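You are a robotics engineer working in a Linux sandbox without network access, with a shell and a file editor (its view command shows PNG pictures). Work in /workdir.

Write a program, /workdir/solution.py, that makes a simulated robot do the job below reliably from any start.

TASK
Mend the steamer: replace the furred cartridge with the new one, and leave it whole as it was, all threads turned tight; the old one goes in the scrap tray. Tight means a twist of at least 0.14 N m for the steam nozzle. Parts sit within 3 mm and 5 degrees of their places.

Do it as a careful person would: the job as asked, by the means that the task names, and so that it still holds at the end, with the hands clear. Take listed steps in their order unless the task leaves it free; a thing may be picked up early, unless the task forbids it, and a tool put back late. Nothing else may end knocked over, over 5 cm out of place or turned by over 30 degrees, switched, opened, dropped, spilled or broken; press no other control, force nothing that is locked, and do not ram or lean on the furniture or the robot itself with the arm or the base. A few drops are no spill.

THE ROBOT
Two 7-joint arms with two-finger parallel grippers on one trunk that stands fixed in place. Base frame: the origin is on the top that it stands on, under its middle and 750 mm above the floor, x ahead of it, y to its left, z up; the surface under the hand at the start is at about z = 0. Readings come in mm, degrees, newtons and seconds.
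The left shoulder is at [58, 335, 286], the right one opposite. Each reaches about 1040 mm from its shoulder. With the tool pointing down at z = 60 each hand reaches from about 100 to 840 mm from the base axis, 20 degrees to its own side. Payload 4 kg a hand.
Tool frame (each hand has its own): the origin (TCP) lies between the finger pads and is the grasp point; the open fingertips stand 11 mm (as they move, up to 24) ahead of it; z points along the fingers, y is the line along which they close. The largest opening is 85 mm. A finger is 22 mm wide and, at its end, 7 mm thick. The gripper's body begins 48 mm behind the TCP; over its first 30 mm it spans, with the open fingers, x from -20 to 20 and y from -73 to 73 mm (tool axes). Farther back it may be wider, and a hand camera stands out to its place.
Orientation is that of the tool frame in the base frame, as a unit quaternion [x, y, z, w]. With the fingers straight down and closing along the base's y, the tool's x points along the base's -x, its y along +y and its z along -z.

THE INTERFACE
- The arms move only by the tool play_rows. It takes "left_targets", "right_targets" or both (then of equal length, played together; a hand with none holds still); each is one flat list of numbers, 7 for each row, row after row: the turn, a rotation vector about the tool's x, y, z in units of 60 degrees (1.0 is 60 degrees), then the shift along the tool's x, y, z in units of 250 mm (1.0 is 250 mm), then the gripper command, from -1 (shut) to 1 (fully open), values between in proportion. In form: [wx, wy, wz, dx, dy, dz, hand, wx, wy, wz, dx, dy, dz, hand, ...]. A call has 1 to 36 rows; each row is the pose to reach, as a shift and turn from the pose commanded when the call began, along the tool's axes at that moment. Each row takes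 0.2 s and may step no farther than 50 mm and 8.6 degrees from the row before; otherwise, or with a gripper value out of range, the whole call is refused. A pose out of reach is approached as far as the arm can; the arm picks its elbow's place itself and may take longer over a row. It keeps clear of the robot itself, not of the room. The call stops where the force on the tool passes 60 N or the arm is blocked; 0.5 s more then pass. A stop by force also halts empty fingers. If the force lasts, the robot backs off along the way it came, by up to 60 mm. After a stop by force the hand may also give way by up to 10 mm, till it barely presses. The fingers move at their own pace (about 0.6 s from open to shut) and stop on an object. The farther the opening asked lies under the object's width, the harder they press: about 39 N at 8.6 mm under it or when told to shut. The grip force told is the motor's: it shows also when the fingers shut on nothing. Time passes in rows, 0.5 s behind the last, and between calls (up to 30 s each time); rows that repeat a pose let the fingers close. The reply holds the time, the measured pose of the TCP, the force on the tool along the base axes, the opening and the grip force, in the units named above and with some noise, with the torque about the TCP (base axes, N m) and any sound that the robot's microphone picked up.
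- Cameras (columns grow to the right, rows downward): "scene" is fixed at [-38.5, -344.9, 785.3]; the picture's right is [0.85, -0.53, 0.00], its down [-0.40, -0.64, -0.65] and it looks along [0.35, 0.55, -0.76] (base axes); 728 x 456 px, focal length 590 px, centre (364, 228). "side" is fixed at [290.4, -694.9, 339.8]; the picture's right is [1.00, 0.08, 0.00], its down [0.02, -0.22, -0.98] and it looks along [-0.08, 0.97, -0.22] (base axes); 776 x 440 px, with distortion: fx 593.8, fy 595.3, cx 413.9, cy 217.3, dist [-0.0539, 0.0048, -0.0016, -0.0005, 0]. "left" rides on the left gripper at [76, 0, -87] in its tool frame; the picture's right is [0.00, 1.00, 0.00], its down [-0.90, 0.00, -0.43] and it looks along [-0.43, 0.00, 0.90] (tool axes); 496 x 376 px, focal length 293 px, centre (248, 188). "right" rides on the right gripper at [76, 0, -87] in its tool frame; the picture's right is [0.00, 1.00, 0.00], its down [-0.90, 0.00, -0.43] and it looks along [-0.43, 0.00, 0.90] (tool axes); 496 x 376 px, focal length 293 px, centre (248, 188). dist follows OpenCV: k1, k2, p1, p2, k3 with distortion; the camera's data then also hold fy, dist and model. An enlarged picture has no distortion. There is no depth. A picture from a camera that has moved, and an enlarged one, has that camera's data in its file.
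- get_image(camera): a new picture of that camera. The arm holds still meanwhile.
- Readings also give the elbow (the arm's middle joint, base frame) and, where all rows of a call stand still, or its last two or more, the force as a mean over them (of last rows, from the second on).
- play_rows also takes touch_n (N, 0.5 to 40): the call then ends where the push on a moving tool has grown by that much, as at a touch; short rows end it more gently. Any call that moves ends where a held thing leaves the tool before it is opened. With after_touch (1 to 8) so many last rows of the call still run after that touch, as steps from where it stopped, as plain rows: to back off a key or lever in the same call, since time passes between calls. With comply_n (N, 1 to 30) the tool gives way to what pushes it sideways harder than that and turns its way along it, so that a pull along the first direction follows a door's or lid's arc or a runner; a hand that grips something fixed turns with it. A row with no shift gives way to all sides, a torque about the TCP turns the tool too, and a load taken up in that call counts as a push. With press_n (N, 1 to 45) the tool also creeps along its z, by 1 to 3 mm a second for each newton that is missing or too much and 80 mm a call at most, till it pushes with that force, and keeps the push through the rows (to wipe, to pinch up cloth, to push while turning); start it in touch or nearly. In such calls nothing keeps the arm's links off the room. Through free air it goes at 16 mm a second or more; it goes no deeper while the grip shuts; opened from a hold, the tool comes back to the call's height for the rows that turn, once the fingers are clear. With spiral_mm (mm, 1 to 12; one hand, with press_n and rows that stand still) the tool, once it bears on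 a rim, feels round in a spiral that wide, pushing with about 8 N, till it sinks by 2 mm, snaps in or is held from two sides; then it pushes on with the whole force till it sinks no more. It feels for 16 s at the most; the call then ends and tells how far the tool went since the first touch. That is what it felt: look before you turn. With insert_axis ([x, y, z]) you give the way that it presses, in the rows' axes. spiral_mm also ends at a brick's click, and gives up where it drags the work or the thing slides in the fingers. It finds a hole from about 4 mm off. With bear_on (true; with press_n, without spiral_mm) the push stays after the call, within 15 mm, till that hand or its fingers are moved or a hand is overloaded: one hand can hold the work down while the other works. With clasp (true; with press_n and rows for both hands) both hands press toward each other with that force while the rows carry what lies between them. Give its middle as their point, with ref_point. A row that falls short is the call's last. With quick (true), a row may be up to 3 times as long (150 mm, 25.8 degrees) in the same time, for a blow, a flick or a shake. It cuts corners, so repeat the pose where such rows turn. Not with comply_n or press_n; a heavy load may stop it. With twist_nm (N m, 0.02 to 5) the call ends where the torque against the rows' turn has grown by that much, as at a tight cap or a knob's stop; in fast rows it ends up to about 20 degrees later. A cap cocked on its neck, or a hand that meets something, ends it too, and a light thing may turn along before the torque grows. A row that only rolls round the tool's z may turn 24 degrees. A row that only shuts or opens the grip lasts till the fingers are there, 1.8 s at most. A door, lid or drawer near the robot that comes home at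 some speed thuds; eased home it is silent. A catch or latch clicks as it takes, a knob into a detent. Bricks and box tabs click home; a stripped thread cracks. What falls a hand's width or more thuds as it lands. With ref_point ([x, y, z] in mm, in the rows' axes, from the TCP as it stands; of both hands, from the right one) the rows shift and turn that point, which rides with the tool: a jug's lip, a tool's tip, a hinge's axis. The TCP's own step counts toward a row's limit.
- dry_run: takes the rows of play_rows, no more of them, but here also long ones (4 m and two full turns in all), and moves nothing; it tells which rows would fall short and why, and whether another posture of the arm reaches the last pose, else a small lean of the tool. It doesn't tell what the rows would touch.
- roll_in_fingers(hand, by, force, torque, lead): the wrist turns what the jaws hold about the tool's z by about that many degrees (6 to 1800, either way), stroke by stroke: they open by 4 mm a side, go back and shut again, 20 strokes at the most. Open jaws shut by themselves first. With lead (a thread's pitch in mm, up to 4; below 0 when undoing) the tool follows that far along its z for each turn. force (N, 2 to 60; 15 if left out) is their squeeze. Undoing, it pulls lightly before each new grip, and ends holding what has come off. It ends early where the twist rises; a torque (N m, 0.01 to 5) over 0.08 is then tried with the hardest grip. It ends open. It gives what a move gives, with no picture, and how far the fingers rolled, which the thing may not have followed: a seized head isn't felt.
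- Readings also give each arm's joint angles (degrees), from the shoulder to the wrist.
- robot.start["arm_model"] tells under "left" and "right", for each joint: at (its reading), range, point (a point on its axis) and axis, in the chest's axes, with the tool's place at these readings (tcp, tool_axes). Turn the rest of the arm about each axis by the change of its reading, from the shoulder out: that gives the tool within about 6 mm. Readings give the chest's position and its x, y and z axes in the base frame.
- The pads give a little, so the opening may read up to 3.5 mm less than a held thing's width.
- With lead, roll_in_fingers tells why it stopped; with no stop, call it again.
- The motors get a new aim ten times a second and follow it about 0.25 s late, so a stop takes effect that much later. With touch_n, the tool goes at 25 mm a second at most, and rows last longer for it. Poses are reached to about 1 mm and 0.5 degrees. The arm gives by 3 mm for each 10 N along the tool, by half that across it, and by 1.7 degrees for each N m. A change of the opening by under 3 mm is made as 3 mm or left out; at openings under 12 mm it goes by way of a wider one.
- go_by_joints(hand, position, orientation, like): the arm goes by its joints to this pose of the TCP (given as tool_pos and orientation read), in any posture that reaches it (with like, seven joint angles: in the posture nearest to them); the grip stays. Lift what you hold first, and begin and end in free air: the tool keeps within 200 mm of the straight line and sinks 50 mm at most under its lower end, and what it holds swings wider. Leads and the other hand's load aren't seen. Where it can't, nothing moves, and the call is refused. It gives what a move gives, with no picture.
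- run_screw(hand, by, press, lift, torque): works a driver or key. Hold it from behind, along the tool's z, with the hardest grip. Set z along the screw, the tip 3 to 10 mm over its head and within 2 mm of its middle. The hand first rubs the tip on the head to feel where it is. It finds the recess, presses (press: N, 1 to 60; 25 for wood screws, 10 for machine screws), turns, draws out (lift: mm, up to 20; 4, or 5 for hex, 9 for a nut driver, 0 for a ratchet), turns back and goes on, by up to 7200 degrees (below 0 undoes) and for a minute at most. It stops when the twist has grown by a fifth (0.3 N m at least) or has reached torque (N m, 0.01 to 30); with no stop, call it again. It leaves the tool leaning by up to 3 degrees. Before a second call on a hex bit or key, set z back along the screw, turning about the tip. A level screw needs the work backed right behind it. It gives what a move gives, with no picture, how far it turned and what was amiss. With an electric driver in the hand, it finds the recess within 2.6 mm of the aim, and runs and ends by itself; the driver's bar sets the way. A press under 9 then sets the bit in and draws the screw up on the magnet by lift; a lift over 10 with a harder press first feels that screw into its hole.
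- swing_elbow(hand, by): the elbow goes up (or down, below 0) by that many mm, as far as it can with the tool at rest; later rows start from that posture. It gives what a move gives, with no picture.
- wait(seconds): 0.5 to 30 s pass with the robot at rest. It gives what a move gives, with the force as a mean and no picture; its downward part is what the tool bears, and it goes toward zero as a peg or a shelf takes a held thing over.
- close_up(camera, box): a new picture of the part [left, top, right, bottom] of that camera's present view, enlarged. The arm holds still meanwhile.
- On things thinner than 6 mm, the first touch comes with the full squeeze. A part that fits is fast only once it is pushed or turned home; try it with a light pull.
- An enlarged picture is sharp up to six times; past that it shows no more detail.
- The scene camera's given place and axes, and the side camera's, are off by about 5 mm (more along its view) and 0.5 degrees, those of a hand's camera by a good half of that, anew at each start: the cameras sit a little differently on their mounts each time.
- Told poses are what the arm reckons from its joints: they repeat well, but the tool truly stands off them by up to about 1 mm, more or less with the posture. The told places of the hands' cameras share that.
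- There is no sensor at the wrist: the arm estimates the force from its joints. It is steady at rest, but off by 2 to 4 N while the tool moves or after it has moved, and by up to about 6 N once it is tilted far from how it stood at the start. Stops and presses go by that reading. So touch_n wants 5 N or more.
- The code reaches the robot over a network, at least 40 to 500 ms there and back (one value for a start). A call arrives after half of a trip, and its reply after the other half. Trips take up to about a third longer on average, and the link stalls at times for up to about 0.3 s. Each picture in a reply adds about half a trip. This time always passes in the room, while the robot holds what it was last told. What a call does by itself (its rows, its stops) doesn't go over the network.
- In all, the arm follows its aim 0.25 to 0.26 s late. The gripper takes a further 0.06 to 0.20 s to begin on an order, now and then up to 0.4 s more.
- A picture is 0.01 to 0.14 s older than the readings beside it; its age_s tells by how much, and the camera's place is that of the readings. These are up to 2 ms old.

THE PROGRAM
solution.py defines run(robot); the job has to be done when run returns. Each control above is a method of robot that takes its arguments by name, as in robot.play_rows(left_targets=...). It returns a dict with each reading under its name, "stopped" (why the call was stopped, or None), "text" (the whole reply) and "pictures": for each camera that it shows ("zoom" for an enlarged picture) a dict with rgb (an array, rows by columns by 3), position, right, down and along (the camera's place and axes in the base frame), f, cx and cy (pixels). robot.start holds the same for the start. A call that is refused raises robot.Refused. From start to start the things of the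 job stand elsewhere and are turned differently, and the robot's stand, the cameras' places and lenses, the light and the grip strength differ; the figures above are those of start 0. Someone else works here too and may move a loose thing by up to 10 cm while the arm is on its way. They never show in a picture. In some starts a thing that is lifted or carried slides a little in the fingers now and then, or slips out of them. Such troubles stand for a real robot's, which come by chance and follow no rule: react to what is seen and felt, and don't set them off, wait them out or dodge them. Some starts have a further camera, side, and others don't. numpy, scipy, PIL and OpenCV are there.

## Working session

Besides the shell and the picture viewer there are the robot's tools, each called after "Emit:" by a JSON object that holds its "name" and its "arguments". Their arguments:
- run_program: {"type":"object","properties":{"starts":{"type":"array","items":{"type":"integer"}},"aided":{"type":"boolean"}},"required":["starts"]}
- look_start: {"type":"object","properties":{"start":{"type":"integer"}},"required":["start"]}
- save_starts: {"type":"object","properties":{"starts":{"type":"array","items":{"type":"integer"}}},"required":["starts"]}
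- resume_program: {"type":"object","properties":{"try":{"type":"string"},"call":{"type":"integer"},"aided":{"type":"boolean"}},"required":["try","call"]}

Start 0 reads:
time_s: 0.0
left_tool_pos: [518.8, 257.8, 283.0]
left_orientation: [0.0, 1.0, -0.001, 0.001]
left_contact_force: [0.0, 0.0, 0.0]
left_wrist_torque: [0.0, 0.0, 0.0]
left_grip_width: 85.1
left_grasp_force: 0.1
left_joint angles: [-22.9, 31.5, -53.1, 81.4, 25.1, 79.4, 149.4]
left_elbow: [254.8, 421.1, 647.0]
right_tool_pos: [353.7, -128.4, 368.0]
right_orientation: [0.0, 1.0, 0.0, 0.0]
right_contact_force: [0.0, 0.0, 0.0]
right_wrist_torque: [0.0, 0.0, 0.0]
right_grip_width: 85.1
right_grasp_force: 0.1
right_joint angles: [10.2, 7.4, -27.8, 88.3, 3.5, 85.2, 141.9]
right_elbow: [111.1, -327.1, 702.9]
chest position: [-0.1, -0.1, 285.9]
chest axes: [[1.0, -0.0002, 0.0], [0.0002, 1.0, 0.0], [0.0, 0.0, 1.0]]
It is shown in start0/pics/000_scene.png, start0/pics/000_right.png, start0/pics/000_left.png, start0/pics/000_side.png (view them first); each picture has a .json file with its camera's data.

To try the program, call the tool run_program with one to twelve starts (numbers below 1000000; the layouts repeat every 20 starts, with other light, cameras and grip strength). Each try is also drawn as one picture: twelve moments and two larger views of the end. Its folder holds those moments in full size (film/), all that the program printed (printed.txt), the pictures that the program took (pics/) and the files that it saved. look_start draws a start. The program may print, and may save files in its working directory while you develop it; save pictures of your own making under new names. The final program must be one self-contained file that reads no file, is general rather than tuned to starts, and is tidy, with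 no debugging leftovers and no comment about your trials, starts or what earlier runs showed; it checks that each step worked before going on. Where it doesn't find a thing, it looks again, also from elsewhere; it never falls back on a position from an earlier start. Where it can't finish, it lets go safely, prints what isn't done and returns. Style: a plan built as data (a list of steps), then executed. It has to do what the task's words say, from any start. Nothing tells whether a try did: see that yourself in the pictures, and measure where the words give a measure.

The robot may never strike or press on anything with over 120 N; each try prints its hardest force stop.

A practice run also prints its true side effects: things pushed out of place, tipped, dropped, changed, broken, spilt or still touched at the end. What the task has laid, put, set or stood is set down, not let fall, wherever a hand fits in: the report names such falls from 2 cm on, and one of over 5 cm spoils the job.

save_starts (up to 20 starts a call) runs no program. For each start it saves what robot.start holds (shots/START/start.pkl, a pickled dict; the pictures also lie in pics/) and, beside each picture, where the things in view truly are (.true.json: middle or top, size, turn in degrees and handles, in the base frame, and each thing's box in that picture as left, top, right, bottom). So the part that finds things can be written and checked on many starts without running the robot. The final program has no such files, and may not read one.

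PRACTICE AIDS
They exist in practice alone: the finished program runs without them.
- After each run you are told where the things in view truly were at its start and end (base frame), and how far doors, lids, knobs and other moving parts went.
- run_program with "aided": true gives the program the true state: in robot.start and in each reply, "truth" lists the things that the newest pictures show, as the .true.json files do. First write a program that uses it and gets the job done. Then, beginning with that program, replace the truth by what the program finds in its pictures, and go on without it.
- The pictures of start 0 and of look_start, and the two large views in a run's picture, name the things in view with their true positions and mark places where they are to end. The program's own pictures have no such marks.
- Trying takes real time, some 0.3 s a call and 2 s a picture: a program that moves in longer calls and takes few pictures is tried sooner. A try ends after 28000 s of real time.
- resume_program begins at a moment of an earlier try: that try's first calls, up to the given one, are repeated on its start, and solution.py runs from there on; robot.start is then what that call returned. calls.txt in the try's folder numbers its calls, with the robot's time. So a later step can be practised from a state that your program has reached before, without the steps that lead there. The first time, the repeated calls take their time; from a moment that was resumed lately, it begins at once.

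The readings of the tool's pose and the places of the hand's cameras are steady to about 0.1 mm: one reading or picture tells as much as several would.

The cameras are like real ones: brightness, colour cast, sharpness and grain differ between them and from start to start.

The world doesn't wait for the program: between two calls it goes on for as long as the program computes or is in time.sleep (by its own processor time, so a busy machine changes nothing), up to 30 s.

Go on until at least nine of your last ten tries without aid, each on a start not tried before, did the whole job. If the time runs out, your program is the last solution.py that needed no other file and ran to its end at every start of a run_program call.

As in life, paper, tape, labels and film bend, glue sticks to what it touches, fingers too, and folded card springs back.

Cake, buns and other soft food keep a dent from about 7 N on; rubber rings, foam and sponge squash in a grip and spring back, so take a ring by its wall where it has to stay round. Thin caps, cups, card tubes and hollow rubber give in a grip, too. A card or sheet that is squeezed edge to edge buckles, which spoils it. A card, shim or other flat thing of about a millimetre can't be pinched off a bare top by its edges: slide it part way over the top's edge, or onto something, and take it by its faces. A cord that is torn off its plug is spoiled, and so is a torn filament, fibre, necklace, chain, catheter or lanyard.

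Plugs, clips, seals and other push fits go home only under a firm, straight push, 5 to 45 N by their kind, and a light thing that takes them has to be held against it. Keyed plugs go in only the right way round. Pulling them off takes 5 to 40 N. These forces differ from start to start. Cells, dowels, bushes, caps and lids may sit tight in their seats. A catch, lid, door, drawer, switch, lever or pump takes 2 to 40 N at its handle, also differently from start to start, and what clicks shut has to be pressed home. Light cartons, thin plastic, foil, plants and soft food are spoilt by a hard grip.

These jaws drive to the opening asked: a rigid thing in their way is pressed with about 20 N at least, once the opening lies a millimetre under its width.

```bash
cd /workdir; ls -laR . | head -60; for f in start0/pics/*.json; do echo $f; cat $f; echo; done; nproc; free -g; python3 -V
```

```text
.:
total 16
drwxr-xr-x  4 agent agent 4096 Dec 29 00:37 .
drwxr-xr-x 22 root  root  4096 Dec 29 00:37 ..
drwxr-xr-x  2 agent agent 4096 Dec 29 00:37 pics
drwxr-xr-x  3 agent agent 4096 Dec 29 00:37 start0

./pics:
total 8
drwxr-xr-x 2 agent agent 4096 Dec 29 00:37 .
drwxr-xr-x 4 agent agent 4096 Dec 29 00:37 ..

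./start0:
total 12
drwxr-xr-x 3 agent agent 4096 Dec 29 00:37 .
drwxr-xr-x 4 agent agent 4096 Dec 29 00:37 ..
drwxr-xr-x 2 agent agent 4096 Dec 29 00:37 pics

./start0/pics:
total 1440
drwxr-xr-x 2 agent agent   4096 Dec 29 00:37 .
drwxr-xr-x 3 agent agent   4096 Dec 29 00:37 ..
-rw-r--r-- 1 agent agent    192 Jan  1  1970 000_left.json
-rw-r--r-- 1 agent agent 257191 Jan  1  1970 000_left.png
-rw-r--r-- 1 agent agent    192 Jan  1  1970 000_right.json
-rw-r--r-- 1 agent agent 265897 Jan  1  1970 000_right.png
-rw-r--r-- 1 agent agent    194 Jan  1  1970 000_scene.json
-rw-r--r-- 1 agent agent 517737 Jan  1  1970 000_scene.png
-rw-r--r-- 1 agent agent    274 Jan  1  1970 000_side.json
-rw-r--r-- 1 agent agent 403653 Jan  1  1970 000_side.png
start0/pics/000_left.json
{"position": [443.2, 258.4, 368.9], "right": [-0.0005, 1.0, -0.0022], "down": [0.902, 0.0014, 0.4318], "along": [0.4318, -0.0017, -0.902], "f": 292.7, "cx": 248.0, "cy": 188.0, "age_s": 0.031}
start0/pics/000_right.json
{"position": [277.2, -127.9, 454.0], "right": [0.0003, 1.0, -0.0011], "down": [0.9024, 0.0002, 0.431], "along": [0.431, -0.0011, -0.9024], "f": 292.7, "cx": 248.0, "cy": 188.0, "age_s": 0.025}
start0/pics/000_scene.json
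{"position": [-38.5, -344.9, 785.3], "right": [0.8451, -0.5346, 0.0], "down": [-0.4041, -0.6388, -0.6547], "along": [0.35, 0.5533, -0.7559], "f": 590.2, "cx": 364.0, "cy": 228.0, "age_s": 0.036}
start0/pics/000_side.json
{"position": [290.4, -694.9, 339.8], "right": [0.9968, 0.0797, 0.0], "down": [0.0172, -0.2156, -0.9763], "along": [-0.0778, 0.9732, -0.2163], "f": 593.8, "cx": 413.9, "cy": 217.3, "fy": 595.3, "dist": [-0.0539, 0.0048, -0.0016, -0.0005, 0], "model": "radial", "age_s": 0.02}
2
               total        used        free      shared  buff/cache   available
Mem:               3           0           3           0           0           3
Swap:              0           0           0
Python 3.13.15
```

View /workdir/start0/pics/000_scene.png

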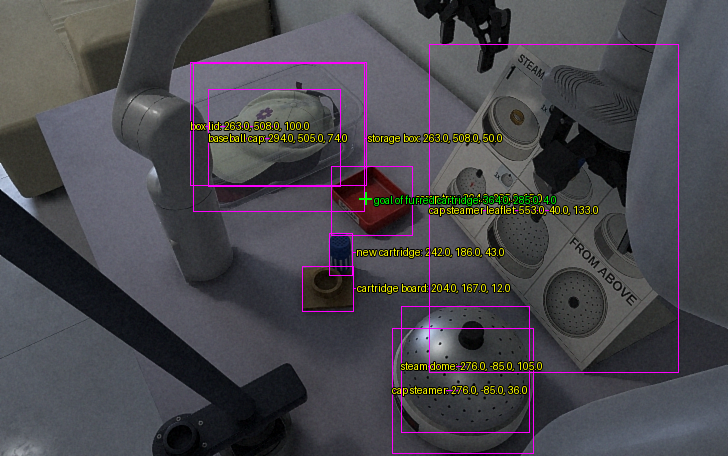

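View /workdir/start0/pics/000_right.png

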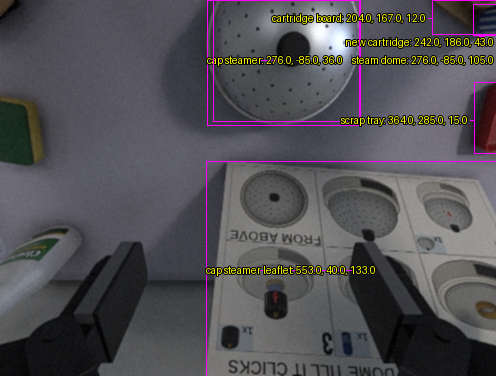

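View /workdir/start0/pics/000_left.png

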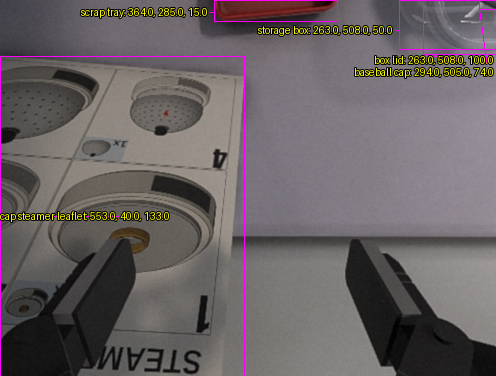

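View /workdir/start0/pics/000_side.png

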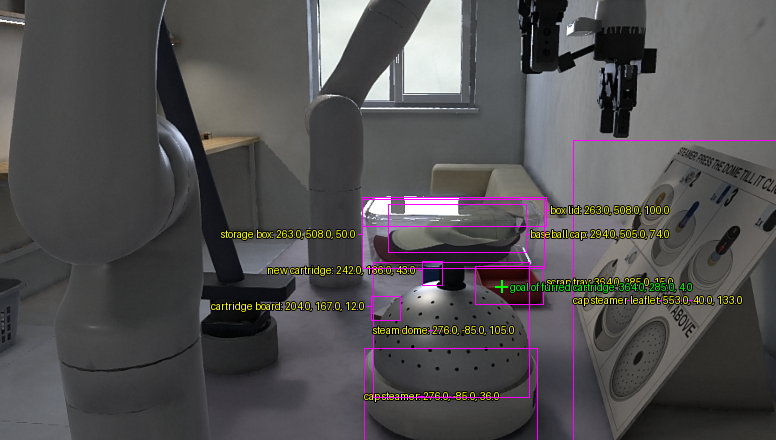

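Emit:
{"name": "save_starts", "arguments": {"starts": [0,1,2,3,4,5,6,7,8,9,10,11,12,13,14,15,16,17,18,19]}}

```text
shots/0: start.pkl, pics/000_scene.true.json, pics/000_right.true.json, pics/000_left.true.json, pics/000_side.true.json
shots/1: start.pkl, pics/000_scene.true.json, pics/000_right.true.json, pics/000_left.true.json, pics/000_side.true.json
shots/2: start.pkl, pics/000_scene.true.json, pics/000_right.true.json, pics/000_left.true.json, pics/000_side.true.json
shots/3: start.pkl, pics/000_scene.true.json, pics/000_right.true.json, pics/000_left.true.json, pics/000_side.true.json
shots/4: start.pkl, pics/000_scene.true.json, pics/000_right.true.json, pics/000_left.true.json, pics/000_side.true.json
shots/5: start.pkl, pics/000_scene.true.json, pics/000_right.true.json, pics/000_left.true.json, pics/000_side.true.json
shots/6: start.pkl, pics/000_scene.true.json, pics/000_right.true.json, pics/000_left.true.json, pics/000_side.true.json
shots/7: start.pkl, pics/000_scene.true.json, pics/000_right.true.json, pics/000_left.true.json, pics/000_side.true.json
shots/8: start.pkl, pics/000_scene.true.json, pics/000_right.true.json, pics/000_left.true.json, pics/000_side.true.json
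shots/9: start.pkl, pics/000_scene.true.json, pics/000_right.true.json, pics/000_left.true.json, pics/000_side.true.json
shots/10: start.pkl, pics/000_scene.true.json, pics/000_right.true.json, pics/000_left.true.json, pics/000_side.true.json
shots/11: start.pkl, pics/000_scene.true.json, pics/000_right.true.json, pics/000_left.true.json, pics/000_side.true.json
shots/12: start.pkl, pics/000_scene.true.json, pics/000_right.true.json, pics/000_left.true.json, pics/000_side.true.json
shots/13: start.pkl, pics/000_scene.true.json, pics/000_right.true.json, pics/000_left.true.json, pics/000_side.true.json
shots/14: start.pkl, pics/000_scene.true.json, pics/000_right.true.json, pics/000_left.true.json, pics/000_side.true.json
shots/15: start.pkl, pics/000_scene.true.json, pics/000_right.true.json, pics/000_left.true.json, pics/000_side.true.json
shots/16: start.pkl, pics/000_scene.true.json, pics/000_right.true.json, pics/000_left.true.json, pics/000_side.true.json
shots/17: start.pkl, pics/000_scene.true.json, pics/000_right.true.json, pics/000_left.true.json, pics/000_side.true.json
shots/18: start.pkl, pics/000_scene.true.json, pics/000_right.true.json, pics/000_left.true.json, pics/000_side.true.json
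shots/19: start.pkl, pics/000_scene.true.json, pics/000_right.true.json, pics/000_left.true.json, pics/000_side.true.json
```

```bash
cd /workdir; ls shots/0 shots/0/pics; cat shots/0/pics/000_scene.true.json; echo; python3 -c "
import pickle
d=pickle.load(open('shots/0/start.pkl','rb'))
for k,v in d.items():
    if k!='pictures': print(k, v)
for k,v in d['pictures'].items():
    print(k,{a:(b if a!='rgb' else b.shape) for a,b in v.items()})
"; pip list 2>/dev/null
```

```text
shots/0:
pics
start.pkl

shots/0/pics:
000_left.json
000_left.png
000_left.true.json
000_right.json
000_right.png
000_right.true.json
000_scene.json
000_scene.png
000_scene.true.json
000_side.json
000_side.png
000_side.true.json
{"time_s": 0.0, "things": [{"name": "cap steamer", "centre": [276.0, -85.0, 36.0], "size": [190.0, 190.0, 72.0], "yaw": -104.0, "tilt": 0, "foot_top_z": [0.0, 72.0], "box": [392, 328, 533, 453]}, {"name": "new cartridge", "centre": [242.0, 186.0, 43.0], "size": [34.0, 34.0, 70.0], "yaw": -163.0, "tilt": 0, "foot_top_z": [8.0, 78.0], "box": [329, 233, 352, 275]}, {"name": "steam dome", "centre": [276.0, -85.0, 105.0], "size": [171.0, 171.0, 106.0], "yaw": -104.0, "tilt": 0, "foot_top_z": [52.0, 158.0], "box": [401, 306, 529, 432]}, {"name": "scrap tray", "top": [364.0, 285.0, 4.0], "size": [114.0, 94.0], "yaw": -85.0}, {"name": "cap steamer leaflet", "centre": [553.0, 40.0, 133.0], "size": [420.0, 193.0, 265.0], "yaw": -94.0, "tilt": 0, "foot_top_z": [0.0, 265.0], "box": [429, 44, 678, 372]}, {"name": "scrap tray", "centre": [364.0, 285.0, 15.0], "size": [120.0, 100.0, 30.0], "yaw": -85.0, "tilt": 0, "foot_top_z": [0.0, 30.0], "box": [331, 166, 412, 235]}, {"name": "box lid", "centre": [263.0, 508.0, 100.0], "size": [233.0, 367.0, 15.0], "yaw": -88.0, "tilt": 0, "foot_top_z":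 [92.0, 108.0], "box": [190, 62, 366, 185]}, {"name": "baseball cap", "centre": [294.0, 505.0, 74.0], "corners": [[407.0, 532.0, 80.0], [156.0, 578.0, 38.0], [148.0, 456.0, 30.0], [373.0, 430.0, 60.0]], "top_z": 104.0, "own_corners": [[165.0, 584.0, 38.0], [165.0, 441.0, 27.0], [373.0, 430.0, 60.0], [370.0, 566.0, 82.0]], "lies_open": 0.71, "box": [208, 89, 340, 186]}, {"name": "cartridge board", "centre": [204.0, 167.0, 12.0], "size": [80.0, 80.0, 24.0], "yaw": -118.0, "tilt": 0, "foot_top_z": [0.0, 24.0], "box": [302, 266, 353, 311]}, {"name": "storage box", "centre": [263.0, 508.0, 50.0], "size": [224.0, 358.0, 100.0], "yaw": -88.0, "tilt": 0, "foot_top_z": [0.0, 100.0], "box": [193, 63, 364, 211]}]}
stopped None
text time_s: 0.0
left_tool_pos: [518.8, 257.8, 283.0]
left_orientation: [0.0, 1.0, -0.001, 0.001]
left_contact_force: [0.0, 0.0, 0.0]
left_wrist_torque: [0.0, 0.0, 0.0]
left_grip_width: 85.1
left_grasp_force: 0.1
left_joint angles: [-22.9, 31.5, -53.1, 81.4, 25.1, 79.4, 149.4]
left_elbow: [254.8, 421.1, 647.0]
right_tool_pos: [353.7, -128.4, 368.0]
right_orientation: [0.0, 1.0, 0.0, 0.0]
right_contact_force: [0.0, 0.0, 0.0]
right_wrist_torque: [0.0, 0.0, 0.0]
right_grip_width: 85.1
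right_grasp_force: 0.1
right_joint angles: [10.2, 7.4, -27.8, 88.3, 3.5, 85.2, 141.9]
right_elbow: [111.1, -327.1, 702.9]
chest position: [-0.1, -0.1, 285.9]
chest axes: [[1.0, -0.0002, 0.0], [0.0002, 1.0, 0.0], [0.0, 0.0, 1.0]]
time_s 0.0
left_tool_pos [518.8, 257.8, 283.0]
left_orientation [0.0, 1.0, -0.001, 0.001]
left_contact_force [0.0, 0.0, 0.0]
left_wrist_torque [0.0, 0.0, 0.0]
left_grip_width 85.1
left_grasp_force 0.1
left_joint angles [-22.9, 31.5, -53.1, 81.4, 25.1, 79.4, 149.4]
left_elbow [254.8, 421.1, 647.0]
right_tool_pos [353.7, -128.4, 368.0]
right_orientation [0.0, 1.0, 0.0, 0.0]
right_contact_force [0.0, 0.0, 0.0]
right_wrist_torque [0.0, 0.0, 0.0]
right_grip_width 85.1
right_grasp_force 0.1
right_joint angles [10.2, 7.4, -27.8, 88.3, 3.5, 85.2, 141.9]
right_elbow [111.1, -327.1, 702.9]
chest position [-0.1, -0.1, 285.9]
chest axes [[1.0, -0.0002, 0.0], [0.0002, 1.0, 0.0], [0.0, 0.0, 1.0]]
arm_model {'left': {'at': [-22.89, 31.48, -53.07, 81.41, 25.09, 79.39, 149.37], 'range': [[-175.0, 175.0], [-126.0, 126.0], [-175.0, 175.0], [2.0, 145.0], [-175.0, 175.0], [-117.0, 117.0], [-175.0, 175.0]], 'point': [[60.0, 330.0, -128.3], [57.9, 335.0, 0.0], [156.6, 383.5, 179.5], [255.3, 421.1, 361.5], [429.1, 311.5, 326.1], [518.7, 258.3, 306.7], [518.7, 257.9, 139.3]], 'axis': [[0.0, 0.0, -1.0], [-0.3889, 0.9213, 0.0], [0.481, 0.2031, 0.8529], [0.3943, 0.8187, -0.4173], [0.8461, -0.5007, -0.1828], [0.5092, 0.8606, -0.0005], [0.0009, -0.0011, -1.0]], 'slides': [False, False, False, False, False, False, False], 'tcp': [518.9, 257.8, -2.8], 'tool_axes': [[-1.0, -0.0004, -0.0009], [-0.0004, 1.0, -0.0011], [0.0009, -0.0011, -1.0]]}, 'right': {'at': [10.21, 7.37, -27.8, 88.31, 3.45, 85.16, 141.86], 'range': [[-175.0, 175.0], [-126.0, 126.0], [-175.0, 175.0], [2.0, 145.0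], [-175.0, 175.0], [-117.0, 117.0], [-175.0, 175.0]], 'point': [[60.0, -330.0, -128.3], [61.0, -335.3, 0.0], [88.6, -336.8, 208.7], [111.3, -327.0, 417.7], [270.8, -193.8, 400.5], [353.8, -128.5, 391.6], [353.7, -128.3, 224.2]], 'axis': [[0.0, 0.0, 1.0], [-0.1773, 0.9842, 0.0], [-0.1263, -0.0227, -0.9917], [-0.6121, 0.7885, 0.0598], [-0.7841, -0.615, 0.0841], [-0.6172, 0.7868, -0.0001], [-0.0003, 0.0, 1.0]], 'slides': [False, False, False, False, False, False, False], 'tcp': [353.8, -128.3, 82.1], 'tool_axes': [[-1.0, 0.0006, -0.0003], [0.0006, 1.0, 0.0], [0.0003, 0.0, -1.0]]}}
scene {'position': array([ -38.5, -344.9,  785.3]), 'right': array([ 0.8451, -0.5346,  0.    ]), 'down': array([-0.4041, -0.6388, -0.6547]), 'along': array([ 0.35  ,  0.5533, -0.7559]), 'f': 590.2, 'cx': 364.0, 'cy': 228.0, 'age_s': 0.036, 'rgb': (456, 728, 3)}
right {'position': array([ 277.2, -127.9,  454. ]), 'right': array([ 3.0e-04,  1.0e+00, -1.1e-03]), 'down': array([9.024e-01, 2.000e-04, 4.310e-01]), 'along': array([ 0.431 , -0.0011, -0.9024]), 'f': 292.7, 'cx': 248.0, 'cy': 188.0, 'age_s': 0.025, 'rgb': (376, 496, 3)}
left {'position': array([443.2, 258.4, 368.9]), 'right': array([-5.0e-04,  1.0e+00, -2.2e-03]), 'down': array([0.902 , 0.0014, 0.4318]), 'along': array([ 0.4318, -0.0017, -0.902 ]), 'f': 292.7, 'cx': 248.0, 'cy': 188.0, 'age_s': 0.031, 'rgb': (376, 496, 3)}
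side {'position': array([ 290.4, -694.9,  339.8]), 'right': array([0.9968, 0.0797, 0.    ]), 'down': array([ 0.0172, -0.2156, -0.9763]), 'along': array([-0.0778,  0.9732, -0.2163]), 'f': 593.8, 'cx': 413.9, 'cy': 217.3, 'fy': 595.3, 'dist': array([-0.0539,  0.0048, -0.0016, -0.0005,  0.    ]), 'model': 'radial', 'age_s': 0.02, 'rgb': (440, 776, 3)}
```

```bash
cd /workdir; python3 -c "
import pickle,cv2,numpy as np
for j in range(0,20,6):
    ims=[]
    for i in range(j,min(j+6,20)):
        d=pickle.load(open(f'shots/{i}/start.pkl','rb'))
        im=d['pictures']['scene']['rgb'][:,:,::-1].copy()
        print(i,im.shape,d['pictures']['scene']['position'],d['pictures']['scene']['f'])
        im=cv2.resize(im,(728,456))
        cv2.putText(im,str(i),(10,30),0,1,(0,255,255),2)
        ims.append(im)
    while len(ims)<6: ims.append(ims[0]*0)
    cv2.imwrite(f'/tmp/m{j}.png',np.vstack([np.hstack(ims[k:k+2]) for k in (0,2,4)]))
"
```

```text
0 (456, 728, 3) [ -38.5 -344.9  785.3] 590.2
1 (456, 728, 3) [-181.3 -754.4  924. ] 626.4
2 (456, 728, 3) [-108.4 -405.2  709.7] 616.4
3 (456, 728, 3) [-281.2 -361.1  570.1] 626.4
4 (456, 728, 3) [-244.  -395.6  610.1] 626.4
5 (456, 728, 3) [-170.6 -350.5  713.1] 618.4
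6 (456, 728, 3) [-403.3 -592.4  942.3] 626.4
7 (456, 728, 3) [-104.  -272.7  859.5] 626.4
8 (456, 728, 3) [ 431.  -555.2  639.4] 554.3
9 (456, 728, 3) [-142.8 -417.1  624. ] 563.8
10 (456, 728, 3) [-264.1 -369.4 1140.9] 626.4
11 (456, 728, 3) [-222.4 -315.1  711.3] 626.4
12 (456, 728, 3) [-302.1 -487.8  586.6] 626.4
13 (456, 728, 3) [-8.000e-01 -3.255e+02  8.327e+02] 596.2
14 (456, 728, 3) [-184.7 -439.1  646.3] 626.4
15 (456, 728, 3) [-123.2 -368.5  800.2] 615.4
16 (456, 728, 3) [ -82.9 -346.2  752.2] 612.1
17 (456, 728, 3) [ 576.3 -394.4  731.7] 525.7
18 (456, 728, 3) [-127.  -246.2  860.1] 587.2
19 (456, 728, 3) [ -96.4 -368.5  825.7] 624.5
```

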